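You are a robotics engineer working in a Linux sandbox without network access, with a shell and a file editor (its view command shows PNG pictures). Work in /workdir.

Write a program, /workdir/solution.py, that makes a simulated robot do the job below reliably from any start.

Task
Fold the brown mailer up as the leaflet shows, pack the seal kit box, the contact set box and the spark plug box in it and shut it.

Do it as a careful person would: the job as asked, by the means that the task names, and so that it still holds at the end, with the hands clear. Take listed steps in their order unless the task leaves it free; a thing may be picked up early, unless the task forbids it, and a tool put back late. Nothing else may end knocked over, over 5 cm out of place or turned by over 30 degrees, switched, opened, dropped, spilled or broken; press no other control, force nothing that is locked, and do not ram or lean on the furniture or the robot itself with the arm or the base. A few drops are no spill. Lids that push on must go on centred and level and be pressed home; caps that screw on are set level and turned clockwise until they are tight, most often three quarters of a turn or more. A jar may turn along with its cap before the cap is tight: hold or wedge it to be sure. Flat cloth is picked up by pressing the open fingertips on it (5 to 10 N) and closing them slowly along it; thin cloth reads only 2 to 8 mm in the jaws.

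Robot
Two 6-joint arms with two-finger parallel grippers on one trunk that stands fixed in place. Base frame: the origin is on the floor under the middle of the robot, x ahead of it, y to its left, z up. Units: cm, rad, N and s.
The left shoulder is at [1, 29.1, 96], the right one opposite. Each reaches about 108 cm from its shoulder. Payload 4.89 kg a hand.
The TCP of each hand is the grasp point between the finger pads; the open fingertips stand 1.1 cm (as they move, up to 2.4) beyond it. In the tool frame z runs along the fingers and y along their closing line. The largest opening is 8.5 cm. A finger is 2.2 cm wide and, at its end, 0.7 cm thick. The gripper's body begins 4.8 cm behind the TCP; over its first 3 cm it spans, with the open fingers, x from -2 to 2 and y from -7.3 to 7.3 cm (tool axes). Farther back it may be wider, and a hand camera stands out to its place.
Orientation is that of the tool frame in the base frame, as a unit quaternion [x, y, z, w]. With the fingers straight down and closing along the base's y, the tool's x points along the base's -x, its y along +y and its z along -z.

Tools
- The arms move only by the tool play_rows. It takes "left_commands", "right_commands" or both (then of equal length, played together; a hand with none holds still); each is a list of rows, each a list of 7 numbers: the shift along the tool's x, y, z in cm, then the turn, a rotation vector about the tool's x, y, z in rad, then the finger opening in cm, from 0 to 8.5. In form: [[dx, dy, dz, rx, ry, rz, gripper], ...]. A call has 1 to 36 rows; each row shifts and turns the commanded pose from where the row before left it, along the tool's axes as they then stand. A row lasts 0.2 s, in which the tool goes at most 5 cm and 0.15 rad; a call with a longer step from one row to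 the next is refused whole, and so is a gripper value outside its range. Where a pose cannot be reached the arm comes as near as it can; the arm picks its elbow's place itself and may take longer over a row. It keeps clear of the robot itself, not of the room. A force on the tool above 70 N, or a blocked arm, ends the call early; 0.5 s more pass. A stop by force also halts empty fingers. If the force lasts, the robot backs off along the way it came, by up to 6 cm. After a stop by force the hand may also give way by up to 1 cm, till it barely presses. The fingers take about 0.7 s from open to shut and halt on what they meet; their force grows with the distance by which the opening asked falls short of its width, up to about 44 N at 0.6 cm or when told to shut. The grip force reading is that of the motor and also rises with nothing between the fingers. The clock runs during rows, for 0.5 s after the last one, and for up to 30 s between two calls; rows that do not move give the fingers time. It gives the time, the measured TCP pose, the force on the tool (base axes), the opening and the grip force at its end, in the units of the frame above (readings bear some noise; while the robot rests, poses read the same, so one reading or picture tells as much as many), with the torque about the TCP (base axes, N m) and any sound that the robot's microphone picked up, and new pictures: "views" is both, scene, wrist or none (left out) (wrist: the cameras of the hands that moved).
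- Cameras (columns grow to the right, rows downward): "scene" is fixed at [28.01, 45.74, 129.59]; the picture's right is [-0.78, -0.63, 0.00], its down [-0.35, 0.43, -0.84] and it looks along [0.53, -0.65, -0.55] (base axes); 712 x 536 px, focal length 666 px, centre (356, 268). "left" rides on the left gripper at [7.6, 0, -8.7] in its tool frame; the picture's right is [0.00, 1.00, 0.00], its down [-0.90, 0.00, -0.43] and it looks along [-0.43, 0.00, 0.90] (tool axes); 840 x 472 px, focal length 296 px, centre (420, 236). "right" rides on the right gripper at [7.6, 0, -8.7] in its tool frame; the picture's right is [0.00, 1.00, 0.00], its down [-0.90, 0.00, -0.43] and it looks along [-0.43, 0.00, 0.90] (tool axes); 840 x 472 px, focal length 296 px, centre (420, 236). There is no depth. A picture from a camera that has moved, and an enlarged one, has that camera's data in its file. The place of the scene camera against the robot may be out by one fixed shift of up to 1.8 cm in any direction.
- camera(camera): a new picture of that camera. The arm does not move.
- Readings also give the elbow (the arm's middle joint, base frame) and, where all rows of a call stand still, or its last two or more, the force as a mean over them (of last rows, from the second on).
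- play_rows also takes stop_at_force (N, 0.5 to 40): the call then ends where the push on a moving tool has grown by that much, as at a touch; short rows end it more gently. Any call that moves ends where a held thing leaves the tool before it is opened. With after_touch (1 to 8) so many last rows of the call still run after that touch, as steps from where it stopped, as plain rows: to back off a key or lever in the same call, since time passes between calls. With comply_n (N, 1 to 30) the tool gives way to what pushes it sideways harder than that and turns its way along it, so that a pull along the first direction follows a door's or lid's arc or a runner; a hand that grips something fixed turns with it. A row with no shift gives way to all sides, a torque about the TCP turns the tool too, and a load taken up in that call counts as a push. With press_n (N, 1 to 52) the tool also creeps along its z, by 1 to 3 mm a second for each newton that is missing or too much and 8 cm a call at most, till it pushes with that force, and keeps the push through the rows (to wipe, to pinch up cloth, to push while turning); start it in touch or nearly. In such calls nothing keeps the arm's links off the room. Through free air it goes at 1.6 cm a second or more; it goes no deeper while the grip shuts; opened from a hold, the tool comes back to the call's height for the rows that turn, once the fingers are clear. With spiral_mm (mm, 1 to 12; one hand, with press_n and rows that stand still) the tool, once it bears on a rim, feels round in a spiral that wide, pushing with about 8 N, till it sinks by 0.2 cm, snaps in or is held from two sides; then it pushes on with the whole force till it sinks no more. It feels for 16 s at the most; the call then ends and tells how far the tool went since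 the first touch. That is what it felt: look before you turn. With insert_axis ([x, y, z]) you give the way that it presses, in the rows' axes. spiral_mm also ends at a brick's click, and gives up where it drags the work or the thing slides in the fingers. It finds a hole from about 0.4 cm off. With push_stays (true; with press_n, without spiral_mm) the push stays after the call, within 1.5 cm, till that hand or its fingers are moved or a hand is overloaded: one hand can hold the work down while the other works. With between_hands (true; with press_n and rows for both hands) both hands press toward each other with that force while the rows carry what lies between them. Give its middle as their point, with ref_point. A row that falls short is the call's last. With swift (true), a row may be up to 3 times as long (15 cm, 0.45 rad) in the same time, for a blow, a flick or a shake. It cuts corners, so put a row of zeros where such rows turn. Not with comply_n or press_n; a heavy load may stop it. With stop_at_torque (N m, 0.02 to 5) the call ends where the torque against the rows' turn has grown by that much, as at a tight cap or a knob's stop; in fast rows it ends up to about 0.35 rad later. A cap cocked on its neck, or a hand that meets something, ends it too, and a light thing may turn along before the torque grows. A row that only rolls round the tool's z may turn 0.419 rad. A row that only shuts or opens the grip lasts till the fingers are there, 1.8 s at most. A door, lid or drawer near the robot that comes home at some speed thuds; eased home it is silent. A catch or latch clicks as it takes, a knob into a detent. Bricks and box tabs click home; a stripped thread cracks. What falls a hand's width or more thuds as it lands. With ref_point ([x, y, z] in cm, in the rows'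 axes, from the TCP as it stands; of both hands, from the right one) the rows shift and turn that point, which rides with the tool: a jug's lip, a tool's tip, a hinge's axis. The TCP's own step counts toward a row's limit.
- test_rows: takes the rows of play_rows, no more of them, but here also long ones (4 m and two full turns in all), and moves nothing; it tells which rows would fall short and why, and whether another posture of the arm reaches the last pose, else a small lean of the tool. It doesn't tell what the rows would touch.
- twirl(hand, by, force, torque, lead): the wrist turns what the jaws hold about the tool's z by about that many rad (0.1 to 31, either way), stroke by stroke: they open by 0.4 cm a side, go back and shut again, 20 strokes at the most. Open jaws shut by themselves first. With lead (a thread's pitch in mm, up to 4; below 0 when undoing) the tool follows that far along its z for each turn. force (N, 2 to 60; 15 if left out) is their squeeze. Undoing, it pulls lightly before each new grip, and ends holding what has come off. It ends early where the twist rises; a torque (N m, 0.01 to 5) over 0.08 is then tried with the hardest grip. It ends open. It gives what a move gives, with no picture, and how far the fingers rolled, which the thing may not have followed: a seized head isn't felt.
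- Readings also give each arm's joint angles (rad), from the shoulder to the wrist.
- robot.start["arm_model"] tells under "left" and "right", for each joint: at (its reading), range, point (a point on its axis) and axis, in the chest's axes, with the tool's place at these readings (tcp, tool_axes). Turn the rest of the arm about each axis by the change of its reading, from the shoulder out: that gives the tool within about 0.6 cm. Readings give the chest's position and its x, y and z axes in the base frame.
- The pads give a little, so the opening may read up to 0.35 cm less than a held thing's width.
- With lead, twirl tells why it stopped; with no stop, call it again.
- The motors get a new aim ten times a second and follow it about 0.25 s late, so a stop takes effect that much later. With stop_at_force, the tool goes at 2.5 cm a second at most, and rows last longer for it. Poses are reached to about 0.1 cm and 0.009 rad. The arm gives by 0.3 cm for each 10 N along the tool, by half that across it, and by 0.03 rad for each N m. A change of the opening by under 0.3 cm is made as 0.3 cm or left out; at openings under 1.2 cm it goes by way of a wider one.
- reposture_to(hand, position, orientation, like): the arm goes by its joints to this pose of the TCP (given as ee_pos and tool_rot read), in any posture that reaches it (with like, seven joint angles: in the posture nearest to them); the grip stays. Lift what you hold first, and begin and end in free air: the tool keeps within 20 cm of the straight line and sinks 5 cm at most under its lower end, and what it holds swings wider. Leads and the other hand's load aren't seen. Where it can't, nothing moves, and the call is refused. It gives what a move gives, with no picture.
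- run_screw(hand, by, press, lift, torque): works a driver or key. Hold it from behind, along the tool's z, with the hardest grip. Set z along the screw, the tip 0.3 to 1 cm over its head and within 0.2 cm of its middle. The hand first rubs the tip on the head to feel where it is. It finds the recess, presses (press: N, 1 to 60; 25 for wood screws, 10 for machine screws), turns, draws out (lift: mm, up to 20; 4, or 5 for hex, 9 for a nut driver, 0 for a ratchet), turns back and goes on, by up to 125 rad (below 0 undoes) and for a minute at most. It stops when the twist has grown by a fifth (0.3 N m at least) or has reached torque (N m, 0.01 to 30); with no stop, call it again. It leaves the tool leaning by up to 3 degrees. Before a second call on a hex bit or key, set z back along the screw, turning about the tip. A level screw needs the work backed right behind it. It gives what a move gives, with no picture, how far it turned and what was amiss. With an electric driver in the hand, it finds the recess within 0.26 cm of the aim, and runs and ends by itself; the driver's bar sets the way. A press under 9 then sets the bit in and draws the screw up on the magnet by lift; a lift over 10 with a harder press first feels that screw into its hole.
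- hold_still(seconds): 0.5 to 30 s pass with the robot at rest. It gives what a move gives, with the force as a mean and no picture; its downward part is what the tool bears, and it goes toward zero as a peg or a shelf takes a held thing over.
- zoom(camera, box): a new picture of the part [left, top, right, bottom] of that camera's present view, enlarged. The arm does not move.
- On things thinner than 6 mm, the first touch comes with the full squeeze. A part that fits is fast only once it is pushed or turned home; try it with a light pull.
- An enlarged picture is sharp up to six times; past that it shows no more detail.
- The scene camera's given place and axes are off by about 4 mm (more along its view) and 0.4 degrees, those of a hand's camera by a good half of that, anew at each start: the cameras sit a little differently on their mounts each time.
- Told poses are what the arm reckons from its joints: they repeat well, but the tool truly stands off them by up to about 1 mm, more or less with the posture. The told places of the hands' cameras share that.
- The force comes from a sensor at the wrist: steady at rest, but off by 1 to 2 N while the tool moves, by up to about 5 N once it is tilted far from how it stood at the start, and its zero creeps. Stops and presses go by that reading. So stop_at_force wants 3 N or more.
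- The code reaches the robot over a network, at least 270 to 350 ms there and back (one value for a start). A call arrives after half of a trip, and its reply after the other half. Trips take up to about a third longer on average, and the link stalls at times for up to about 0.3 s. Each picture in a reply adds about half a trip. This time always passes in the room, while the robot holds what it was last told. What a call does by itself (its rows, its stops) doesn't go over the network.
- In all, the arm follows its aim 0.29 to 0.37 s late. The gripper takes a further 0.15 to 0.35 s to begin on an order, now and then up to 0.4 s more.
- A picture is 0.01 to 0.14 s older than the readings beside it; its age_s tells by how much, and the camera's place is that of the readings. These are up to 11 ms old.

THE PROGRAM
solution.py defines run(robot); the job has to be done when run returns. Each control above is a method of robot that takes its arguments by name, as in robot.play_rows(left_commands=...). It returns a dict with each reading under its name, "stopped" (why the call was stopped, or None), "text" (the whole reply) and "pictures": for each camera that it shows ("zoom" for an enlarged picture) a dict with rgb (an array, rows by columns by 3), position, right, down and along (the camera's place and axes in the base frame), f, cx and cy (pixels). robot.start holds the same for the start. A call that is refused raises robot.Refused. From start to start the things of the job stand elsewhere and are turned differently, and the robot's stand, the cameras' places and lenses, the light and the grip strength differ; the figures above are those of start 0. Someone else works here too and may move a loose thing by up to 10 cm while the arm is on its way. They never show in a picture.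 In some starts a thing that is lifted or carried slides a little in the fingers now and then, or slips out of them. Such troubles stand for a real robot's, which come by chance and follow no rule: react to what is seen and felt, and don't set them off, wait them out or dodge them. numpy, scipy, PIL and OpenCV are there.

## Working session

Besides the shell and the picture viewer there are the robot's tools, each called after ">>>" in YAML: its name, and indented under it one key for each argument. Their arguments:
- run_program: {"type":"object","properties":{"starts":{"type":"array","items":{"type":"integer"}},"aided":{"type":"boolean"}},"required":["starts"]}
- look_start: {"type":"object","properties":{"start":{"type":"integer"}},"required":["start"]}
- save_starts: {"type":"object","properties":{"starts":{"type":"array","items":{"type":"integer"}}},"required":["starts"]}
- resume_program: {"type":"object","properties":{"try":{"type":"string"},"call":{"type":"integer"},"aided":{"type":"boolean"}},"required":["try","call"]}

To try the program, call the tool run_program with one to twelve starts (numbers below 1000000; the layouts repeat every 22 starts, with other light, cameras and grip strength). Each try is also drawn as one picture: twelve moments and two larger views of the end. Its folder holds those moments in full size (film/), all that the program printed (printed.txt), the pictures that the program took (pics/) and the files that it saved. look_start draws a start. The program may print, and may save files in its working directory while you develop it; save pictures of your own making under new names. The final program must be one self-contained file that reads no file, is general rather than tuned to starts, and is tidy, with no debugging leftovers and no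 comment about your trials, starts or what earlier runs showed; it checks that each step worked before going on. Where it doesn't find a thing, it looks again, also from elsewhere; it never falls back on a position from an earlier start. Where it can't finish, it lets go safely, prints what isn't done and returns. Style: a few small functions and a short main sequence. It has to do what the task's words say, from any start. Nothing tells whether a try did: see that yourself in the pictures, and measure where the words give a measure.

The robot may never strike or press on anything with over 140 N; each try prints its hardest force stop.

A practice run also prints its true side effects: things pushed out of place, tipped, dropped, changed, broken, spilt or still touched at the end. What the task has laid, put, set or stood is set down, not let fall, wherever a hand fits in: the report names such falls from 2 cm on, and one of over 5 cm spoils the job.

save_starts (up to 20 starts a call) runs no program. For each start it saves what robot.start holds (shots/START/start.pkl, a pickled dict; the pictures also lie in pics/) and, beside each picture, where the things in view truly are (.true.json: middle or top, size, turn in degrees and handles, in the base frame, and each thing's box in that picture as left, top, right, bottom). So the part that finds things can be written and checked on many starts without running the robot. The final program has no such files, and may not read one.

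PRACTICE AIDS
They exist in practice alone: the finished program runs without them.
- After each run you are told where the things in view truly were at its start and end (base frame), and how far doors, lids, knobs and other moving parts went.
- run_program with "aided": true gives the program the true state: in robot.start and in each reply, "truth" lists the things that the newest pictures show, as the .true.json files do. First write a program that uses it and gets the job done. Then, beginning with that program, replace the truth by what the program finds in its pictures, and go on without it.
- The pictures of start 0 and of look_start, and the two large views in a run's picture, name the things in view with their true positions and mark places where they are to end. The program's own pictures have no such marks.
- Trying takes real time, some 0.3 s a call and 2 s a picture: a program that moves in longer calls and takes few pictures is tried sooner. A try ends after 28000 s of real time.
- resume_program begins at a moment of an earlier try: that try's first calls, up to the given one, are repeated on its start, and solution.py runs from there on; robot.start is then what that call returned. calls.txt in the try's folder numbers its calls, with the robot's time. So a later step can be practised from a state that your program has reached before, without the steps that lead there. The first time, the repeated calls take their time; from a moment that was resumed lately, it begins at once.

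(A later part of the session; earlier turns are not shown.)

```bash
cd /workdir/dev; cat f/f_lid.py; cat f/g_main.py
```

```text
# ---------------------------------------------------------------- the lid

def edge_on(name, u, v, slant, grip, short=0, rows=1, **folds):
    """The jaws astride a panel, the fingers lying in its plane; slant is their angle to the panel's u."""
    point, axes = outside(name, u, v, **folds)
    along, shut = -axes @ vec(cos(slant), sin(slant), 0), -axes[:, 2]
    return Way(point - shut * BOARD / 2 - along * (short + 2.36), np.c_[np.cross(shut, along), shut, along], grip, rows)


def crease_flaps(job):
    """Fold the tuck while the other hand pinches the lid; then take one wing in each hand and fold them in turn."""
    arms, stand = job.arms, {"back": 89, "lid": job.folds["lid"]}

    def lid(grip, short=0, rows=1):
        return edge_on("lid", 19.4, 7, 62, grip, short, rows, **stand)

    def wing(angle, grip=0, short=0, rows=1):
        return edge_on("wing", 16.9, 10.4, 66, grip, short, rows, wing=angle, **stand)

    def tuck(angle):
        return touch("tuck", 26.5, 0, tool(*blend(angle, [0, 110], [-2, -8]), 15), tuck=angle, **stand)

    job.approach([at((2, 14, 26), tool(0, 20)), at((13, 6, 25), tool(-4, 20))],
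                 mirrored([at((4, 24, 20), tool(10, 40, -60), 7), lid(7, 9)]))
    arms.move(aide=mirrored([lid(7, 0, 4)]))
    arms.move(aide=mirrored([lid(0, 0, 2)]))
    job.expect(0.15 < arms.width("right") < 0.7, "the lid is not between the jaws")
    arms.move([at((13.5, 0, 23), tool(-4, 15)), tuck(-20)])
    arms.move([tuck(a) for a in range(0, 113, 14)], step=1.2)
    arms.move([tuck(90), tuck(60), at((6, 4, 25), tool(0, 20)), at((6, 20, 23), tool(10, 35, -50), 4),
               wing(0, 4, 8), wing(0, 4, 0, 4)], step=3)
    arms.move([wing(0, rows=2)])
    arms.move(aide=mirrored([lid(2, 0, 2)]))
    arms.move(aide=mirrored([lid(2, 3.5, 3), wing(0, 2, 1.5, 3), wing(0, 2, 0, 2)]))
    arms.move(aide=mirrored([wing(0, rows=2)]))
    job.expect(all(0.15 < arms.width(hand) < 0.7 for hand in HANDS), "a wing is not between the jaws")
    left = (15, 30, 45, 60, 75, 90, 106, 122, 122, 107, 92, 77, 62, 62, 62, 62, 62, 62)
    right = (10, 20, 30, 40, 45, 50, 52, 54, 54, 69, 84, 99, 114, 122, 122, 102, 82, 62)
    arms.move([wing(a, rows=3) for a in left], mirrored([wing(a, rows=3) for a in right]))
    arms.both([wing(62, 2.5, rows=2)])
    arms.both([wing(62, 2.5, 7, 4), at((-1, 18, 18), tool(-20, 20, -60), 3)])


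def lid_corner(angle, along, out=0, off=0, rows=1):
    """Open jaws over the crease of a wing: one finger holds the wing in, the other one lies on the lid."""
    axes = outside("lid", 0, 0, back=89, lid=angle)[1]
    point = outside("wing", 11.4 + along, 11.3, back=89, lid=angle, wing=100)[0] + vec(0, out, 0) - axes[:, 2] * off
    inward, shut = axes @ vec(0, -cos(25), sin(25)), -axes @ vec(0, sin(25), cos(25))
    fingers = inward * sin(66) - axes[:, 0] * cos(66)
    across = np.cross(shut, fingers)
    return at(point, np.c_[across, shut, fingers], 3, rows, (1.07 * np.sign(across @ inward), -1.5, 0))


def shut_lid(job):
    """Bring the lid down with the wings held in, steer the tuck in behind the front wall and press the lid home.

    The lid would spring open again, so one hand always keeps it down while the other one changes its place.
    """
    arms, start, grip, stopper = job.arms, job.folds["lid"], 3.6, tool(16, -34, 90)

    def tuck(lid, angle, radius, lean=-25):
        point = outside("tuck", 22.4 + radius, 0, back=89, lid=lid, tuck=angle)[0]
        return at(point, tool(lean, 0, -90), grip, spot=(0, -grip / 2, 0))

    def top(lid, behind, lean, rows=1):
        point = outside("lid", 22.4 - behind, 0, back=89, lid=lid)[0]
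        return at(point, tool(lean, 0, -90), grip, rows, (0, grip / 2, 0))

    def backstop(gap, z=3.5, rows=1):
        return touch("back", 5.65 + z, 0, stopper, gap, rows, back=89)

    leave = [lid_corner(58, 6.6, 2, 0.3, 2), lid_corner(58, 7, 8, 2)]
    job.approach([lid_corner(start, 9, 9)], mirrored([lid_corner(start, 9, 9)]))
    arms.both([lid_corner(start, 8.3, 3.5)])
    arms.both([lid_corner(start, 8.3)], step=0.5)
    arms.both([lid_corner(a, *blend(a, [-16, 25, 58], [8.3, 6.9, 6.6])) for a in np.linspace(start, 58, 8)[1:]]
              + [lid_corner(58, 6.6, 0.5, rows=2)], step=1, swing=0.1)
    arms.move(leave + [at((-2, 16, 20), tool(0, 20, -90), grip), at((-4, 0, 19), tool(-10, 0, -90), grip),
                       tuck(42, 56, 2.5, -16)])
    arms.move([tuck(50, 56, 2.6, -20), tuck(57, 60, 2.7)], step=0.7)
    arms.move(aide=mirrored(leave) + [at((12, -12, 10), stopper), backstop(2.5, 5), backstop(0.1, rows=3)])
    arms.move([tuck(57, a, 2.7) for a in (78, 90, 104, 117)]
              + [tuck(63, 117, 2.7, -27), tuck(68, 115, 2.4, -27), tuck(73, 110, 2)], step=0.55)
    arms.move([top(76, 2.2, -10), top(80, 2, 0), top(86, 1.8, 3), top(94.5, 1.8, 3, 3)], step=0.5, swing=0.1)
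    arms.move([at((-5.5, 0, 10), tool(0, 0, -90), grip, 4), at((-6, 20, 16), tool())],
              [backstop(2.5, 5, 3), at((10, -18, 14), tool(0, -10, 45))])


# ---------------------------------------------------------------- the job

VIEW = at((-3, 22, 25), tool(), rows=4)
TOP = np.dstack(np.meshgrid(np.arange(40, 110), np.arange(-60, 60), indexing="ij")).reshape(-1, 2)


class Job:
    """The arms, and what is known of the things on the table."""

    def __init__(self, robot):
        self.robot, self.arms = robot, Arms(robot)
        self.casts = {hand: table_tints(robot.start["pictures"][hand]["rgb"]) for hand in HANDS}
        self.mounts = {hand: np.zeros(6) for hand in HANDS}
        self.backdrops, self.edge, self.clear = {}, None, set()
        self.folds = {name: 0.0 for name in PANELS}
        self.boxes, self.packed = {}, set()
        self.felt, self.tabs, self.step = False, {1: 0, -1: 0}, "find the blank"

    @staticmethod
    def expect(condition, trouble):
        if not condition:
            raise Trouble(trouble)

    def view(self, hand, picture=None):
        """What a hand's camera shows. Places where it shows bare table are noted."""
        picture = picture or self.robot.camera(camera=hand)["pictures"][hand]
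        view = View(hand, picture, self.casts[hand], self.mounts[hand], self.arms.table[hand])
        self.clear.update(map(tuple, TOP[view.sample(view.top, TOP)].tolist()))
        return view

    def bare(self, points):
        return all(tuple(point) in self.clear for point in np.round(points).astype(int).tolist())

    def blots(self, views):
        return [card_blot(view, self.edge, self.backdrops.get(view.hand)) for view in views]

    def park(self, frame):
        self.arms.both([VIEW], frame=frame, step=4.8)
        self.arms.catch_up()

    def see(self, views, expected=None):
        """Take the mailer's place and folds from these views; expected are the angles that the last step should leave."""
        blots, expected = self.blots(views), expected or {}
        frame, folds, amiss = track_mailer(blots, self.arms.frame, self.folds, expected)
        if amiss > FAIR_FIT:
            everything = {name: expected.get(name, angle) for name, angle in self.folds.items() if name != "base"}
            frame, folds, amiss = track_mailer(blots, frame, self.folds, everything)
        if amiss <= FAIR_FIT:
            self.arms.frame, self.folds = frame, folds
        return amiss <= FAIR_FIT

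    def note_boxes(self, views):
        """Note boxes that are new or have moved; a view from afar tells less than the close one that came before."""
        for name, kind in BOXES.items():
            box = find_box(views, kind, self.edge)
            if box is None or name in self.packed and in_tray(self, box):
                continue
            self.packed.discard(name)
            if name not in self.boxes or np.linalg.norm((box.pose - self.boxes[name].pose)[:2]) > 2:
                self.boxes[name] = box

    def look(self, expected=None):
        """Find the mailer and the boxes from above; look again from elsewhere if it has moved or can't be made out."""
        for shift in (0, 0, -5, 5):
            over = vec(np.clip(self.arms.frame[0] + shift, 56, 80), np.clip(self.arms.frame[1], -18, 18), 0)
            self.park(over)
            views = [self.view(hand) for hand in HANDS]
            if self.see(views, expected):
                self.note_boxes(views)
                if shift or np.linalg.norm((self.arms.frame - over)[:2]) < 5:
                    return views
        raise Trouble("the mailer can't be made out")

    def survey(self):
        views = [self.view(hand, self.robot.start["pictures"][hand]) for hand in HANDS]
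        self.park(vec(59, 0, 0))
        views += [self.view(hand) for hand in HANDS]
        self.edge = table_edge(views)
        self.arms.frame = search_mailer(self.blots(views), self.folds)
        self.note_boxes(views)
        self.look()

    def calibrate(self):
        """Look at the flat blank with the hands turned three ways, to learn how the cameras sit on their mounts."""
        views, halfway = self.look(), at((4, 25, 25), tool(0, 0, -75))
        for way in (halfway, at((12, 21, 25), tool(0, 0, -150))):
            self.arms.both([way], step=4.8)
            views += [self.view(hand) for hand in HANDS]
        self.arms.both([halfway, VIEW], step=4.8)
        blots = self.blots(views)
        frame, mounts = fit_mounts(blots, self.arms.frame, self.folds)
        self.expect(mismatch(blots, mailer_solids(frame, self.folds)) < FAIR_FIT, "the views of the blank disagree")
        self.arms.frame, self.mounts = frame, mounts
        self.backdrops = {view.hand: mark_clutter(view, frame, self.folds) for view in views[:2]}

    def find(self, name):
        """A box as it was last seen; one that is missing is looked for from several places."""
        for x, y in ((62, 36), (76, 34), (76, 14), (58, 14)):
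            if name not in self.boxes:
                self.arms.both([at((x, y, 26), tool(), 8.5, 4)], frame=ROOM, step=4.8)
                self.note_boxes([self.view(hand) for hand in HANDS])
        self.expect(name in self.boxes, f"the {name} is nowhere to be seen")
        return self.boxes[name]

    def in_place(self):
        """Whether the mailer, seen from where the hands are now, still lies where it did."""
        blots, known = self.blots([self.view(hand) for hand in HANDS]), self.arms.frame
        frame, folds = fit_mailer(blots, known, self.folds, bent(self.folds), (16, 10, 6, 4))
        return np.all(np.abs(frame - known) < (0.8, 0.8, 3)) and mismatch(blots, mailer_solids(frame, folds)) < 0.15

    def approach(self, lead, aide, side=1):
        """Bring the hands up to the mailer, and make sure that it wasn't moved meanwhile."""
        known = self.arms.frame
        self.arms.move(lead, aide, side)
        if not self.in_place():
            self.arms.let_go()
            self.look()
            self.expect(np.all(np.abs(self.arms.frame - known) < (0.5, 0.5, 2)), "the mailer has been moved")
            self.arms.move(lead, aide, side)


def attempt(job, what, action, done, tries=4, folds=None):
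    """Do a step until it is seen to be done; folds are the angles that it should leave."""
    for _ in range(tries):
        job.step = what
        if done():
            return
        try:
            action()
        except Trouble as trouble:
            print(f"{what}: {trouble}")
            job.arms.let_go()
        job.look(folds)
    job.step = what
    job.expect(done(), f"it is not seen to be done after {tries} tries")


def fold(job, what, action, slack, **folds):
    attempt(job, what, action, lambda: all(job.folds[name] > angle - slack for name, angle in folds.items()), folds=folds)


def lay_out(job):
    """Clear the work place and slide the blank there."""
    attempt(job, "feel the table", lambda: feel_table(job), lambda: job.felt)
    goal = work_place(job)
    for name in BOXES:
        attempt(job, f"move the {name} out of the way", lambda: put_aside(job, name, goal),
                lambda: not in_the_way(outline(job.find(name)), job.arms.frame, goal) and not too_far(job.find(name)), 5)
    attempt(job, "lay the blank out", lambda: slide_blank(job, goal),
            lambda: np.all(np.abs(wrap(job.arms.frame - goal)) < (1, 1.5, 2.5)), 7)
    attempt(job, "set the cameras up", job.calibrate, lambda: job.backdrops)


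def fold_up(job):
    fold(job, "crease the walls", lambda: (lay_out(job), start_walls(job)), 18, front=43, back=38)
    fold(job, "fold the back wall", lambda: fold_back_wall(job), 25, back=82, lid=-16, back_ear=-34, back_ear_r=-34)
    fold(job, "fold the front wall", lambda: fold_front_wall(job), 25, front=86, front_ear=-35, front_ear_r=-35)
    for hand, side in HANDS.items():
        fold(job, f"fold the {hand} ears in", lambda: fold_ears(job, side), 60,
             **{sided(name, side): 90 for name in ("front_ear", "back_ear")})
    for hand, side in HANDS.items():
        roll = {sided(name, side): 90 for name in ("outer", "top", "inner")}
        attempt(job, f"roll the {hand} wall in till its tabs click", lambda: roll_side(job, side),
                lambda: job.tabs[side] >= 2 and job.folds[sided("outer", side)] > 80, folds=roll)


def fill_and_shut(job):
    attempt(job, "pack the boxes", lambda: pack_next(job), lambda: len(job.packed) == len(BOXES), 14)
    fold(job, "fold the wings and the tuck", lambda: crease_flaps(job), 25, wing=62, wing_r=62, tuck=56)
    fold(job, "shut the lid", lambda: shut_lid(job), 8, lid=90, wing=89, wing_r=89, tuck=90)


def run(robot):
    job = Job(robot)
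    try:
        job.survey()
        lay_out(job)
        fold_up(job)
        fill_and_shut(job)
        print("The mailer is folded, packed and shut.")
    except (Trouble, robot.Refused) as trouble:
        print(f"Not done: '{job.step}' and the steps after it ({trouble}).")
        job.arms.let_go()
```

```bash
cd /workdir/dev; cat f/c_vision.py; cat f/z_log.py f/z_drop.py
```

```text
# ---------------------------------------------------------------- seeing
# Things are found by their outlines: a model is drawn into each picture and moved till it covers the thing's colour.

Box = namedtuple("Box", "pose size")
Kind = namedtuple("Kind", "size colour put final")      # put: where it is set down in the mailer; final: pushed to
BOXES = {"seal kit box": Kind((6.0, 4.5, 1.8), "green", -2.4, -5.15),
         "contact set box": Kind((5.8, 4.0, 1.8), "blue", 2.6, 5.4),
         "spark plug box": Kind((8.8, 2.4, 2.2), "yellow", 0.25, 0.25)}
GOOD_FIT, FAIR_FIT = 0.006, 0.04       # shares of an outline's area that are drawn amiss


def morph(mask, operation, size):
    return cv2.morphologyEx(mask.astype(np.uint8), operation, np.ones((size, size), np.uint8)) > 0


def tints(rgb):
    """How warm and how green each pixel is, whatever its brightness, and that brightness."""
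    smooth = cv2.GaussianBlur(rgb.astype(np.float32), (0, 0), 0.8) + 4
    red, green, blue = np.log(smooth).transpose(2, 0, 1)
    return red - blue, green - (red + blue) / 2, smooth.max(axis=2)


def table_tints(rgb):
    """The tints of the blue-grey table top, which give this camera's colour cast."""
    warm, green, bright = tints(rgb)
    top = (warm < np.percentile(warm[bright > 55], 15) + 0.15) & (bright > 55)
    return np.median(warm[top]), np.median(green[top])


class View:
    """A picture from a hand's camera, with its pixels sorted by colour."""

    def __init__(self, hand, picture, cast, mount, table):
        self.hand, self.focus, self.centre = hand, picture["f"], vec(picture["cx"], picture["cy"]) - 0.5
        self.told = vec(*picture["position"]) - (0, 0, table), np.array([picture[k] for k in ("right", "down", "along")], float)
        self.remount(mount)
        warm, green, bright = tints(picture["rgb"])
        warm, green, self.bright = warm - cast[0], green - cast[1], bright
        colours = {"green": (green > 0.13) & (warm < 0.5), "blue": (warm < -0.22) & (np.abs(green) < 0.13),
                   "yellow": (green > 0.17 * np.maximum(warm, 0.75)) & (warm > 0.55)}
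        self.colours = {name: morph(mask & (bright > 25), cv2.MORPH_OPEN, 2) for name, mask in colours.items()}
        plain = ~morph(np.any(list(self.colours.values()), axis=0), cv2.MORPH_DILATE, 9)
        full_yellow = morph((green > 0.27) & (warm > 0.95) & (bright > 70), cv2.MORPH_OPEN, 3)
        self.colours["yellow"] &= morph(full_yellow, cv2.MORPH_DILATE, 41)      # green in the card's shade is a dull yellow
        self.top = morph(plain & (warm < 0.2) & (bright > 30), cv2.MORPH_OPEN, 3)
        card = morph(plain & (warm > 0.58) & (bright > 25), cv2.MORPH_OPEN, 3)
        self.known = morph(self.top | card, cv2.MORPH_CLOSE, 7) & plain
        self.card, self.clutter = self.known & (warm > 0.42), None

    def remount(self, error):
        """Allow for an error of the camera's mount: a shift and a turn, in the camera's own axes."""
        place, axes = self.told
        self.place, self.axes = place + error[:3] @ axes, turn(error[3:], 1) @ axes

    def project(self, points):
        """The pixels of those points (x, y, height over the table) that are in front of the camera."""
        seen = (points - self.place) @ self.axes.T
        seen = seen[seen[:, 2] > 1]
        return seen[:, :2] / seen[:, 2:] * self.focus + self.centre

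    def ground(self, pixels, height=0.0):
        """Where the rays of these pixels come down to this height."""
        rays = (pixels - self.centre) / self.focus @ self.axes[:2] + self.axes[2]
        return self.place[:2] + rays[..., :2] * ((self.place[2] - height) / np.maximum(-rays[..., 2:], 1e-3))

    def sample(self, mask, places):
        """The mask's values at these places on the table; false outside the picture."""
        seen = (np.c_[places, np.zeros(len(places))] - self.place) @ self.axes.T
        pixels = np.round(seen[:, :2] / np.maximum(seen[:, 2:], 1e-3) * self.focus + self.centre).astype(int)
        inside = np.all((pixels >= 0) & (pixels < mask.shape[::-1]), axis=1)
        column, line = (pixels * inside[:, None]).T
        return inside & mask[line, column]


class Blot:
    """The pixels of a view that a thing covers, and those of which it is known whether it does."""

    def __init__(self, view, covered, known, margin):
        left, top, width, height = cv2.boundingRect(covered.astype(np.uint8))
        self.view, self.corner = view, np.maximum(vec(left, top) - margin, 0).astype(int)
        window = np.s_[self.corner[1]:top + height + margin, self.corner[0]:left + width + margin]
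        self.covered, self.known = (mask[window].astype(np.uint8) * 255 for mask in (covered, known))

    def drawn(self, solids):
        canvas = np.zeros_like(self.known)
        for solid in solids:
            pixels = self.view.project(solid) - self.corner
            if len(pixels) > 2:
                cv2.fillConvexPoly(canvas, cv2.convexHull(np.round(pixels * 16).astype(np.int32)), 255, shift=4)
        return canvas & self.known

    def misfit(self, solids, blur):
        """The drawn solids less the covered pixels, blurred over so many pixels."""
        size = [max(round(side / blur), 1) for side in self.known.shape[::-1]]
        drawn, covered = (cv2.resize(mask, size, interpolation=cv2.INTER_AREA) for mask in (self.drawn(solids), self.covered))
        return cv2.GaussianBlur((drawn.astype(np.float32) - covered) / 255, (5, 5), 0.9).ravel()


def misfit(blots, solids, blur):
    return np.concatenate([blot.misfit(solids, blur) for blot in blots])


def mismatch(blots, solids, blur=3):
    """The share of the covered pixels that is drawn amiss."""
    return float(np.sum(misfit(blots, solids, blur) ** 2) * blur ** 2 / max(sum(np.count_nonzero(b.covered) for b in blots), 1))


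def refine(errors, start, steps, spreads, blurs):
    """Gauss-Newton on errors(x, blur). Steps shift the outline by about a pixel; x is within about spreads of start."""
    x, pull = np.array(start, float), 0.3 / np.square(spreads)
    for blur in blurs:
        nudges = np.asarray(steps) * blur * 0.6
        slopes = np.array([errors(x + nudge, blur) - errors(x - nudge, blur) for nudge in np.diag(nudges)]) / (2 * nudges[:, None])
        change = np.linalg.solve(slopes @ slopes.T + np.diag(pull), slopes @ errors(x, blur) + pull * (x - start))
        x -= np.clip(change, -4 * nudges, 4 * nudges)
    return x


def slab(outline):
    """Points along the edges of both faces of a flat panel."""
    edges = zip(outline, outline[1:] + outline[:1])
    rim = np.concatenate([np.linspace(a, b, int(np.hypot(*(vec(*a) - b)) / 2) + 1, endpoint=False) for a, b in edges])
    return np.concatenate([np.c_[rim, np.full(len(rim), face)] for face in (-0.4 * BOARD, 0.4 * BOARD)])


SLABS = {name: slab(panel[3]) for name, panel in PANELS.items()}


def mailer_solids(frame, folds):
    axes, poses = yawed(frame[2]), {name: panel_pose(name, folds) for name in PANELS}
    return [SLABS[name] @ (axes @ rot).T + axes @ shift + (*frame[:2], 0) for name, (rot, shift) in poses.items()]


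def box_solids(box):
    corners = np.array([(a, b, c) for a in (-0.5, 0.5) for b in (-0.5, 0.5) for c in (0, 1)]) * box.size
    return [np.c_[to_room(box.pose, corners[:, :2]), corners[:, 2]]]


def card_blot(view, edge, earlier=None):
    """The largest patch of card over the table and the patches near it, as against bare table.

    What an earlier view showed as clutter, such as the brown drawings on the leaflet, is left out.
    """
    places = view.ground(np.dstack(np.meshgrid(*(np.arange(side) for side in view.card.shape[::-1]))))
    over_table = (places[..., 0] > edge + 0.7) & (places[..., 0] < edge + 70) & (np.abs(places[..., 1]) < 50)
    card = view.card & over_table
    if earlier:
        card[card] = ~earlier.sample(earlier.clutter, places[card])
    count, labels, stats, middles = cv2.connectedComponentsWithStats(card.astype(np.uint8))
    keep = np.zeros(count, bool)
    if count > 1:
        middles = view.ground(middles[1:])
        keep[1:] = np.linalg.norm(middles - middles[np.argmax(stats[1:, cv2.CC_STAT_AREA])], axis=1) < 24
    return Blot(view, keep[labels], keep[labels] | view.known & ~view.card & over_table, 60)


def mark_clutter(view, frame, folds):
    """Note what this view shows in the colour of card, besides the mailer."""
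    everywhere = np.ones_like(view.card)
    mailer = Blot(view, everywhere, everywhere, 0).drawn(mailer_solids(frame, folds))
    view.clutter = morph(view.card & ~morph(mailer, cv2.MORPH_DILATE, 11), cv2.MORPH_DILATE, 21) & (mailer == 0)
    return view


def bent(folds):
    return [name for name, angle in folds.items() if abs(angle) > 3]


def fit_mailer(blots, frame, folds, loose=(), blurs=(8, 5, 3, 2, 2)):
    """The mailer's frame and fold angles, starting from these; the angles named in loose are fitted too."""
    def state(x):
        return x[:3], {**folds, **dict(zip(loose, x[3:]))}

    return state(refine(lambda x, blur: misfit(blots, mailer_solids(*state(x)), blur), [*frame, *(folds[name] for name in loose)],
                        [0.12, 0.12, 0.4] + [1.2] * len(loose), [10, 10, 30] + [4] * len(loose), blurs))


def search_mailer(blots, folds):
    """The mailer's frame when nothing is known of it: each heading is tried, about the middle of the card."""
    def middle(masks):
        places = np.concatenate([blot.view.ground(np.argwhere(mask)[::7, ::-1] + blot.corner) for blot, mask in zip(blots, masks)])
        return places.mean(axis=0) if len(places) else vec(0, 0)

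    seen, frames = middle([blot.covered for blot in blots]), []
    for yaw in range(-180, 180, 30):
        frame = vec(*seen, yaw)
        for _ in range(3):
            frame[:2] += np.clip(seen - middle([blot.drawn(mailer_solids(frame, folds)) for blot in blots]), -6, 6)
        frames.append(fit_mailer(blots, frame, folds, blurs=(24, 16, 12, 8, 5))[0])
    return min(frames, key=lambda frame: mismatch(blots, mailer_solids(frame, folds)))


def read_folds(blots, frame, folds, names):
    """Swing each of these panels to where it fits best. One that is hidden keeps the angle that it has."""
    folds = dict(folds)
    for name in names:
        angles = np.r_[folds[name], np.arange(-40, 101, 10)]
        errors = [np.sum(misfit(blots, mailer_solids(frame, {**folds, name: angle}), 3) ** 2) for angle in angles]
        folds[name] = float(angles[np.argmin(errors + 4 * (angles != folds[name]) + 0.02 * np.abs(angles - folds[name]))])
    return folds


def track_mailer(blots, frame, folds, expected):
    """The mailer's frame and folds after a step that should have left the expected angles, and the mismatch."""
    stages = [{**folds, **{name: folds[name] + part * (angle - folds[name]) for name, angle in expected.items()}}
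              for part in ((1, 0.5, 0) if expected else (1,))]
    best = (frame, folds, 1.0)
    for search in (False, True):
        for stage in stages:
            place, state = fit_mailer(blots, search_mailer(blots, stage) if search else frame, stage, blurs=(12, 8, 5))
            loose = sorted({*bent(state), *expected})
            for blurs in ((12, 8, 5), (6, 4, 3), (3, 2, 2)):
                place, state = fit_mailer(blots, place, read_folds(blots, place, state, expected), loose, blurs)
            amiss = mismatch(blots, mailer_solids(place, state))
            if amiss < 0.8 * best[2]:
                best = (vec(*place[:2], wrap(place[2])), state, amiss)
            if best[2] < GOOD_FIT:
                return best
    return best


def fit_mounts(blots, frame, folds):
    """The errors of the cameras' mounts, from views of the mailer from several sides."""
    def errors(x, blur):
        mounts = dict(zip(HANDS, x[3:].reshape(2, 6)))
        for blot in blots:
            blot.view.remount(mounts[blot.view.hand])
        return misfit(blots, mailer_solids(x[:3], folds), blur)

    best = refine(errors, [*frame] + [0] * 12, [0.12, 0.12, 0.4] + [0.12, 0.12, 0.25, 0.2, 0.2, 0.3] * 2,
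                  [10, 10, 30] + [0.2] * 12, (5, 3, 2, 2, 2))
    errors(best, 2)
    return best[:3], dict(zip(HANDS, best[3:].reshape(2, 6)))


def box_blots(view, colour, edge):
    """The patches of this colour that lie over the table and are of a box's size. Glare counts as unknown."""
    patches = morph(view.colours[colour], cv2.MORPH_CLOSE, 13).astype(np.uint8)
    count, labels, stats, middles = cv2.connectedComponentsWithStats(patches)
    for label in 1 + np.argsort(-stats[1:, cv2.CC_STAT_AREA])[:4]:
        hull = cv2.convexHull(np.argwhere(labels == label)[:, ::-1].astype(np.int32))
        x, y = view.ground(middles[label], 1.5)
        if (stats[label, cv2.CC_STAT_AREA] > 80 and edge < x < edge + 65 and abs(y) < 55
                and 4 < cv2.contourArea(view.ground(hull[:, 0], 1.5).astype(np.float32)) < 90):
            covered = cv2.fillConvexPoly(np.zeros_like(patches), hull, 1) > 0
            around = view.bright[view.known & morph(covered, cv2.MORPH_DILATE, 61)]
            shade = view.bright / (np.median(around) if len(around) else 100)
            yield vec(x, y), Blot(view, covered, covered | (view.known | (shade > 0.65)) & (shade < 1.3), 90)


def find_box(views, kind, edge):
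    """The box, lying flat or on its side, from the view that shows it best; None if no view shows enough of it."""
    length, width, height = kind.size
    sizes = [kind.size] + [(length, height, width)] * (width - height > 1)
    best = (0.2, None)
    for view in views:
        for (middle, blot), size, yaw in product(box_blots(view, kind.colour, edge), sizes, (0, 45, 90, 135)):
            box = Box(refine(lambda x, blur: blot.misfit(box_solids(Box(x, size)), blur), [*middle, yaw],
                             [0.1, 0.1, 2], [5, 5, 90], (12, 8, 6, 4, 3, 2, 2)), size)
            area = cv2.contourArea(cv2.convexHull(view.project(box_solids(box)[0]).astype(np.float32)))
            shown = min(np.count_nonzero(blot.covered) / area, 0.9) * (1 if size == kind.size else 0.7)
            best = max(best, (shown - 3 * mismatch([blot], box_solids(box), 2), box), key=lambda entry: entry[0])
    return best[1]


def table_edge(views):
    """Where the table top begins; its edge lies square to the robot. Views that miss the edge put it too far off."""
    xs, ys = np.arange(30, 80, 0.2), np.arange(-45, 45, 0.5)
    places, edges = np.dstack(np.meshgrid(xs, ys, indexing="ij")).reshape(-1, 2), []
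    for view in views:
        share = view.sample(view.top, places).reshape(len(xs), -1).mean(axis=1)
        edges.append(xs[np.argmax(np.r_[np.lib.stride_tricks.sliding_window_view(share, 25).min(axis=1) > 0.2, True])])
    return float(sorted(edges)[1])




# ======== dev: logging
import pickle, sys, time, traceback
LOG = open('log.txt', 'w')
def log(*a):
    print(*[str(np.round(x, 2).tolist()).replace(' ', '') if isinstance(x, np.ndarray) else (round(x, 2) if isinstance(x, float) else x) for x in a], file=LOG, flush=True)
TN = {'front wall': 'front', 'back wall': 'back', 'lid': 'lid', 'tuck flap': 'tuck'}
for _a, _b in (('left', ''), ('right', '_r')):
    for _k, _v in {'front ear': 'front_ear', 'back ear': 'back_ear', 'lid wing': 'wing', 'outer wall': 'outer', 'wall top': 'top', 'inner wall': 'inner'}.items(): TN[_a + ' ' + _k] = _v + _b
def where():
    f = sys._getframe(2)
    while f and f.f_code.co_name in ('play', 'move', 'both', 'approach', 'picture', 'in_place', '<dictcomp>', '<listcomp>', '<genexpr>', 'camera', 'play_rows', 'park', 'look', 'find', 'send', 'follow', 'view', 'see', 'spy'): last = f; f = f.f_back
    return f'{f.f_code.co_name}:{f.f_lineno - f.f_code.co_firstlineno}' if f else '?'
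class Spy:
    def __init__(s, robot):
        s.r = robot; s.start = robot.start; s.Refused = robot.Refused; s.n = 0; s.job = None; s.truth = {}; s.fresh = set(); s.take(robot.start); s.fake = type(robot).__name__ == 'Fake'
    def take(s, r):
        for t in r.get('truth', []): k = t['name'].replace('brown mailer ', ''); s.truth[k] = t; s.fresh.add(k)
    def play_rows(s, **k):
        w = where()
        if s.fake: s.r.tag = w; s.r.job = s.job
        r = s.r.play_rows(**k); s.n += 1; a = s.job.arms; out = []; Y = yawed(a.frame[2])
        for h in HANDS:
            out.append(h[0].upper()); g = r[h + '_gripper_width']
            if h + '_commands' in k:
                p = vec(*r[h + '_ee_pos']) + Rotation.from_quat(r[h + '_tool_rot']).as_matrix()[:, 2] * finger_length(g)
                out.append((Y.T @ (p - vec(*a.frame[:2], 74))).round(1))
            out.append('F' + str((Y.T @ vec(*r[h + '_wrist_force'])).round().astype(int).tolist()).replace(' ', ''))
            if g > .1: out.append('g%.2f/%.0f' % (g, r[h + '_gripper_force']))
        extra = [l[:150] for l in r['text'].split('\n') if 'heard' in l or 'short' in l]
        log(s.n, w, 't%.0f' % r['t'], *out, (r['stopped'] or '')[:110], *extra)
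        return r
    def camera(s, **k):
        w = where(); r = s.r.camera(**k); s.n += 1; s.take(r)
        if not s.fake:
            a = s.job.arms; c = k['camera']
            P = dict(r['pictures'][c]); P['png'] = cv2.imencode('.png', P.pop('rgb'))[1]
            P.update(where=w, n=s.n, hand=c, truth={t['name'].replace('brown mailer ', ''): t for t in r.get('truth', [])}, frame=a.frame.copy(), folds=dict(s.job.folds), table=dict(a.table),
                     job={k: (v if k != 'boxes' else {n: tuple(b) for n, b in v.items()}) for k, v in vars(s.job).items() if k in ('casts', 'mounts', 'edge', 'boxes', 'packed', 'tabs')},
                     tool=(r.get(c + '_ee_pos') or a.reply.get(c + '_ee_pos'), r.get(c + '_tool_rot') or a.reply.get(c + '_tool_rot')))
            pickle.dump(P, open('p%03d.pkl' % s.n, 'wb'))
        return r
    def zoom(s, **k):
        r = s.r.zoom(**k); s.n += 1; s.take(r)
        if not s.fake: pickle.dump({t['name'].replace('brown mailer ', ''): t for t in r.get('truth', [])}, open('t%03d.pkl' % s.n, 'wb'))
        return r
    def __getattr__(s, k): return getattr(s.r, k)
    def state(s):
        m = s.truth.get('brown mailer')
        return (vec(*m['centre'][:2], wrap(m['yaw'] + 90)) if m else None), {TN[k]: t['now'] for k, t in s.truth.items() if 'now' in t}
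def brief(f): return ' '.join('%s=%.0f' % (k.replace('_ear', 'E').replace('_r', 'R'), a) for k, a in f.items() if abs(a) > 1.5)
_init = Job.__init__
def _init2(self, robot): _init(self, robot); robot.job = self
Job.__init__ = _init2
_see = Job.see
def _see2(self, views, expected=None):
    t0 = time.time(); ok = _see(self, views, expected); r = self.robot; f, folds = r.state()
    amiss = mismatch(self.blots(views), mailer_solids(self.arms.frame, self.folds))
    log('    SEE', ok, self.arms.frame, 'amiss %.4f' % amiss, brief(self.folds), '(%.0fs)' % (time.time() - t0))
    if f is not None:
        fresh = [TN.get(n) for n in r.fresh]
        log('    err', wrap(self.arms.frame - f), ' '.join('%s:%.0f(true)' % (k, a) for k, a in folds.items() if k in fresh and abs(a - self.folds[k]) > 6))
    r.fresh = set()
    return ok
Job.see = _see2
_find_box = find_box
def find_box(views, kind, edge):
    b = _find_box(views, kind, edge); name = [n for n, k in BOXES.items() if k is kind][0]; t = SPY.truth.get(name)
    if len(views) == 1 or b is not None and t and np.hypot(*(b.pose[:2] - t['centre'][:2])) > 1.5:
        log('    BOX', name, None if b is None else b.pose, '' if b is None or b.size == kind.size else 'SIDE', 'true', t and vec(*t['centre'], t['yaw']))
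    return b
_in_place = Job.in_place
def _in_place2(self):
    ok = _in_place(self); f = self.robot.state()[0]
    if not ok or f is not None and np.abs(wrap(self.arms.frame - f))[:2].max() > .5: log('    IN_PLACE', ok, self.arms.frame, f)
    return ok
Job.in_place = _in_place2
_park = Job.park
def _park2(self, frame): _park(self, frame); self.robot.fresh = set()
Job.park = _park2
_survey = Job.survey
def _survey2(self): _survey(self); log('    EDGE', self.edge, {n: b.pose.round(1).tolist() for n, b in self.boxes.items()})
Job.survey = _survey2
_print = print
def print(*a, **k):
    if 'file' not in k: log('PRINT', *a)
    _print(*a, **k)
_run = run
def run(robot):
    global SPY
    SPY = Spy(robot)
    try: _run(SPY)
    except Exception: log(traceback.format_exc()); raise


# ======== dev: forced drops over the tray
_carry_in = carry_in
DROPPED = set()
def carry_in(job, hand, hold, box):
    name = [n for n, k in BOXES.items() if sorted(k.size) == sorted(box.size)][0]
    if name in DROPPED: return _carry_in(job, hand, hold, box)
    DROPPED.add(name); arms = job.arms
    rng = np.random.default_rng(int(abs(job.robot.start['left_ee_pos'][0] * 1e4 + job.casts['left'][0] * 1e6)) + len(DROPPED))
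    (u, v) = to_frame(job.arms.frame, box.pose[:2]) - hold.tcp[:2]
    lane = np.copysign(23, v + hold.tcp[1]) - hold.tcp[1]
    stops = [(u, v), (u, lane if u > 0 and abs(v) < abs(lane) else v), (min(u, 12), lane), (0, lane), (0, lane * 0.7)]
    arms.play({hand: [raised(hold, 3.2, u=u, v=v) for u, v in stops] + [raised(hold, 7, v=lane * 0.7)]}, step=3)
    at_v = np.sign(lane) * rng.uniform(2, 9.5); log('    DROP', name, float(at_v))
    arms.play({hand: [raised(hold, 7, v=at_v - hold.tcp[1])]}, step=3)
    arms.carrier = None
    arms.play({hand: [raised(hold, 7, hold.grip + 1.5, v=at_v - hold.tcp[1])]}, step=3)
    raise Trouble('forced drop')
```

```bash
cd /workdir/dev; cat f/d_fold.py; cat lg.sh; ls /workdir; ls /workdir/runs 2>/dev/null | tail -20
```

```text
# ---------------------------------------------------------------- folding

HOLDER = tool(0, -22, 90)
HOLD = (0, -3.3)
OVER_HOLD = at((0, -4, 10), HOLDER)
ASIDE = at((-8, 24, 16), tool())


def lift_edge(arms, flank, hinge, length, angle, side=1):
    """Get a fingertip under a flap that lies flat; flank(out, z, lean) is the fingertips' edge, out from the middle.

    The flap is first prised up by friction on its edge and let go, which leaves it bent off the table. Then the
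    finger comes in lower than the edge and leans back, so that the edge slides up on it.
    """
    edge, radius = hinge + length, length - 0.38
    arc = [flank(hinge + radius * cos(a), radius * sin(a)) for a in np.linspace(0, angle, 7)[1:]]
    arms.move([flank(edge + 1, 8), flank(edge + 1, 1), flank(edge + 1, -0.12)._replace(rows=4)], side=side)
    arms.move([flank(hinge + radius, -0.12)], side=side, step=0.25)
    arms.move(arc, side=side, step=0.45)
    arms.move([flank(edge + 1.5, radius * sin(angle)), flank(edge + 1.5, 1), flank(edge + 1, 0.1)], side=side, step=1.5)
    arms.move([flank(edge - 0.3, 0.1), flank(edge - 0.65, 0.5, 12), flank(edge - 1.1, 1.1, 28), flank(edge - 1.75, 1.7, 41)],
              side=side, step=0.5, swing=0.08)


def start_walls(job):
    """Break the creases of the back and the front wall, so that both stand up a little and can be got at.

    With the back wall held down, the front edge is lifted till the base stands upright. When the base is pressed down
    again, the front wall comes to rest on the waiting finger.
    """
    arms, v = job.arms, 2
    holder, presser, pusher, bender = tool(18, -25, 90), tool(10, -30), tool(-40), tool(-42, 15)

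    def flank(out, z, lean=0):
        return at((-out, v, z), tool(-lean), spot=FLANK)

    def under(angle, rows=1):
        normal = vec(-sin(angle), 0, -cos(angle))
        return against(vec(5.65 - 15.8 * cos(angle), v, BOARD / 2 + 15.8 * sin(angle)), normal, pusher, BOARD / 2, rows)

    def base(angle):
        return onto(5.65 - 4.15 * cos(angle), 1, 4.15 * sin(angle) + BOARD, presser)

    def front(angle, radius=4.8):
        return touch("front", -5.65 - radius, 3, bender, front=angle)

    job.approach([flank(12.4, 8)], [at((8, -12, 16), tool(9, -15, 45)), onto(10.1, v, 5, holder)])
    arms.move(aide=press(10.1, v, holder, 1.5))
    lift_edge(arms, flank, -5.65, 17.05, 26)
    arms.move([under(a) for a in (14, 26, 38, 50, 62, 74, 84, 90)] + [under(90, 2)], step=2)
    arms.move([under(70), under(50), under(30), onto(-10, 3, 0.4, tool(-42, 12))], step=3)
    arms.move(aide=[onto(10.1, v, 2, holder), onto(8, 1, 7, tool(18, -28, 45)), onto(4.5, 1, 6, presser), base(55)], step=2)
    arms.move(aide=[base(40), base(25), base(10), onto(1.35, 1, -1.2, presser, 4)], step=0.6)
    arms.move([front(30, 5.3), front(45, 5.1), front(60, 4.9), front(75), front(85)], step=0.7)
    arms.move([front(65), front(38, 5.3), at((-14, 8, 8), bender), ASIDE], step=3)
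    arms.move(aide=[onto(1.5, 1, 1.5, presser, 2), onto(0.5, -3, 12, presser)])


def fold_back_wall(job):
    """Raise the lid by its wing, slide down it to the back wall and fold that nearly flat on the base."""
    arms = job.arms
    holder, lifter, upper, lower = tool(-36, -24, 10), tool(0, 35, -158), tool(14, 18, -158), tool(8, 20, -158)

    def wing(angle, behind=0):
        return at(vec(5.65 + 15.1 * cos(angle) + behind, 11.3, 15.1 * sin(angle)) + lifter[:, 2] * 2.6, lifter, spot=FLANK)

    def back(angle, radius=4.5, v=1.5, rot=lower):
        return touch("back", 5.65 + radius, v, rot, back=angle)

    job.approach([at((10, 24, 22), tool(0, 20, -120)), at((22.5, 19, 17), lifter)], [onto(-2.4, -4.5, 9, holder)])
    arms.move([wing(18, 1.2)], press(-2.4, -3.5, holder, 1.5))
    arms.move([wing(a) for a in (22, 30, 40, 50, 60, 72, 85)]
              + [back(98, 12.5, 9.3, lifter), back(108, 11.5, 7.5, tool(8, 30, -158)), back(112, 9, 4, upper),
                 back(113, rot=upper), back(121, rot=upper)], step=1.2)
    arms.move([back(a) for a in (135, 150, 160, 172)] + [back(172)._replace(rows=3)], step=0.45)
    arms.move([back(150), back(130, rot=upper), at((7, 1.5, 4.8), upper), at((13, 6, 4), tool(8, 35, -158))], step=1.5)
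    arms.move([at((15, 18, 6), tool(8, 35, -158)), at((12, 28, 14), tool(0, 10, -100)), ASIDE])
    arms.move(aide=[onto(-2.4, -3.5, 1.5, holder, 2), onto(-3.5, -6, 12, holder)])


def fold_front_wall(job):
    """Fold the front wall nearly flat on the base."""
    arms, holder, v = job.arms, tool(-8, -30), 3

    def hand(angle):
        return tool(*blend(angle, [50, 122, 165], [-42, -30, -22], [18, 24, 24]))

    def front(angle, rows=1):
        return touch("front", -10.25, v, hand(angle), rows=rows, front=angle)

    job.approach([at((-14, v + 3, 8), hand(0))], [onto(1.5, -3.5, 10, holder)])
    arms.move([at((-12.8, v, 1.8), hand(0)), front(38)], press(2.6, -1.5, holder, 1.6))
    arms.move([front(a) for a in range(60, 151, 15)], step=0.7)
    arms.move([front(160), front(172), front(172, 3)], step=0.5)
    arms.move([front(a) for a in (150, 130, 110, 90, 70)] + [at((-13, 8, 10), hand(70))], step=2)
    arms.move([ASIDE], [onto(2.6, -1.5, 1.5, holder, 2), onto(0.5, -4, 12, holder)])


def fold_ears(job, side):
    """Fold the back ear and the front ear of one side in against their walls."""
    arms, stages = job.arms, [-30, 30, 90, 135, 175]
    leans = {"back": ([0, -5, -15, -22, -22], [48, 45, 35, 22, 15], [-10, 0, 0, 0, 0]),
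             "front": ([-15, -10, 0, 8, 12], [10, 20, 30, 22, 15])}

    def hand(wall, angle):
        return tool(*blend(angle, stages, *leans[wall]))

    def ear(wall, angle, radius=3.7, height=2.2, gap=0):
        give, = blend(angle, [-35, 20, 90, 160], [0, 5, 0, -12])
        u = (5.65 + height) * (1 if wall == "back" else -1)
        return touch(wall + "_ear", u, 9.5 + radius, hand(wall, angle), gap, **{wall: 85 + give, wall + "_ear": angle})

    sweep = range(-10, 171, 15)
    job.approach([at((4, 26, 12), hand("back", 0))], [OVER_HOLD], side)
    arms.move([at((12, 20, 4), hand("back", 0)), ear("back", -52, 4.7, 1.6, 0.3)], press(*HOLD, HOLDER), side)
    arms.move([ear("back", -30, 4.4, 1.8)] + [ear("back", a) for a in sweep], side=side, step=1.2)
    arms.move([ear("back", 150), at((1, 4.5, 3), hand("back", 170)), at((0, 5, 9), hand("back", 170)),
               at((-10, 12, 9), hand("front", -50)), ear("front", -55, 4.2, gap=0.3)], side=side, step=2.5)
    arms.move([ear("front", -30, 4.2)] + [ear("front", a) for a in sweep], side=side, step=1.2)
    arms.move([ear("front", 150), at((-1, 4.5, 3), hand("front", 170)), at((-1, 5, 10), hand("front", 170))],
              side=side, step=3)
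    arms.move([ASIDE], [onto(*HOLD, 1.5, HOLDER, 2), OVER_HOLD], side)


def straighten_walls(arms, side):
    """Nudge the front and the back wall upright, so that the ears lie where the side wall rolls over them."""
    fore, hind = tool(-15, 10), tool(5, 65)

    def front(angle, rows=1):
        return touch("front", -10.2, 6, fore, rows=rows, front=angle)

    def wing(angle, v=11.9, rows=1):
        return touch("wing", 16.5, v, hind, rows=rows, back=angle, lid=-16)

    arms.move([at((-12, 12, 8), fore), front(55), front(75), front(94), front(94, 2), front(70), at((-11, 14, 9), fore),
               at((5, 22, 10), tool(0, 45)), wing(50, 17), wing(50), wing(65), wing(80), wing(99), wing(99, rows=2),
               wing(80), wing(80, 17), at((5, 23, 10), tool(0, 30, -45))], side=side, step=3)


def raise_side(arms, side):
    """Push a flat side flap up against the ears and bend its inner wall over them."""
    def flank(out, z, lean=0):
        return at((0, out, z), tool(0, lean, -90), spot=FLANK)

    def under(angle, radius, lean=42):
        return flank(9.82 + radius * cos(angle), radius * sin(angle), lean)

    def inner(outer, bend, rot, radius):
        return touch("inner", 0, 16.3 + radius, rot, outer=outer, top=max(bend - 14, bend / 2), inner=min(14, bend / 2))

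    lift_edge(arms, flank, 16, 5.95, 45, side)
    arms.move([under(13, 9.8), under(22, 8.5), under(36, 8.3), under(50, 8.3, 38)], side=side, step=1)
    arms.move([inner(65, 15, tool(0, 30, -80), 2.2), inner(88, 15, tool(0, 25, -55), 2),
               inner(90, 40, tool(0, 15, -25), 1.8), inner(90, 65, tool(0, 5), 1.8), inner(90, 85, tool(), 2)],
              side=side, step=1.2)
    arms.move([at((0, 8, 9), tool()), at((0, 9, 14), tool())], side=side, step=2)


def roll_side(job, side):
    """Roll a side wall's inner wall down over the ears, pinch the two together and press the tabs into their slots.

    The pinch brings the tabs over the slots; they drop in when it is let go while the other hand bears on the ridge.
    """
    arms, hand, seater = job.arms, "left" if side > 0 else "right", tool(-1, -27, 31)
    height, clicks = 3.3, arms.clicks

    def jaws(v, z, grip, lean_u=0, lean_v=0, rows=2):
        """The tip of the outer finger at v and z."""
        return at((-0.5, v, z), tool(lean_u, lean_v), grip, rows, (0, grip / 2, 0))

    job.approach([at((-8, 20, 14), tool())], [OVER_HOLD], side)
    arms.move(aide=press(*HOLD, HOLDER), side=side)
    if job.folds[sided("outer", side)] < 20:
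        if job.folds[sided("outer", -side)] < 45:
            straighten_walls(arms, side)
        raise_side(arms, side)
    arms.move([jaws(22, 14, 4.1, 0, 25), jaws(22, 4.3, 4.1, 0, 40)], side=side)
    arms.move([jaws(10.2, 4.3, 4.1, 0, 40), jaws(10.3, 4.2, 4.1, 0, 20), jaws(10.4, 3.8, 4.1)], side=side, step=1, swing=0.08)
    arms.move([jaws(10.4, 3.1, 3.6), jaws(11.3, 3.1, 3.6, rows=3), jaws(11.3, 3.3, 3.6, -38)], side=side)
    if arms.width(hand) > 3.85:      # the inner fingertip has curled in on the wall
        arms.move([jaws(11.3, 3.4, 5.4, -38, rows=4)], side=side)
        arms.move([jaws(11.3, 3.3, 3.6, -38, rows=4)], side=side)
    arms.move([jaws(10.85, 3.3, 2.7, -38), jaws(10.4, 3.3, 1.8, -38)], side=side)
    arms.move([jaws(9.5, height, 0, -38)], side=side)
    if arms.width(hand) > 1.02:      # the tabs have caught on the floor
        height += 0.7
        arms.move([jaws(9.5, height, 0, -38, rows=4)], side=side)
    job.expect(0.7 < arms.width(hand) < 1.2, "the side wall is not between the jaws")
    arms.move(aide=[onto(*HOLD, 1.5, HOLDER, 2), at((1, -2, 9), tool(0, -25, 45)), onto(3.1, 6, 8.5, seater)]
              + press(3.1, 9.4, seater, 1.9, 6.1), side=side)
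    release = jaws(10.8, height, 2.6, -38, rows=3)
    arms.move([release], side=side)
    arms.move([raised(release, 6.5, u=-5)], side=side, step=2)
    arms.move([ASIDE], [onto(3.1, 9.4, 7.5, seater, 2), onto(2, 0, 11, seater)], side)
    job.tabs[side] += arms.clicks - clicks


#!/bin/sh
# lg.sh RUNDIR FROM_PATTERN [TO_PATTERN]
sed -n "/$2/,/${3:-ZZZZZ}/p" /workdir/runs/$1/log.txt | sed -e 's/ [LR] F\[[^]]*\] *$//' -e 's/stopped in row/STOP/; s/the force on the tool changed by as much.*/felt/; s/the commanded pose.*//' | cut -c1-170
dev
pics
runs
shots
solution.py
start0
040_start111
040_start113
040_start115
040_start123
040_start124
040_start126
040_start127
040_start128
040_start129
040_start130
040_start131
041_start127
042_start127
043_start127
044_start222
044_start224
044_start227
044_start230
044_start235
044_start241
```

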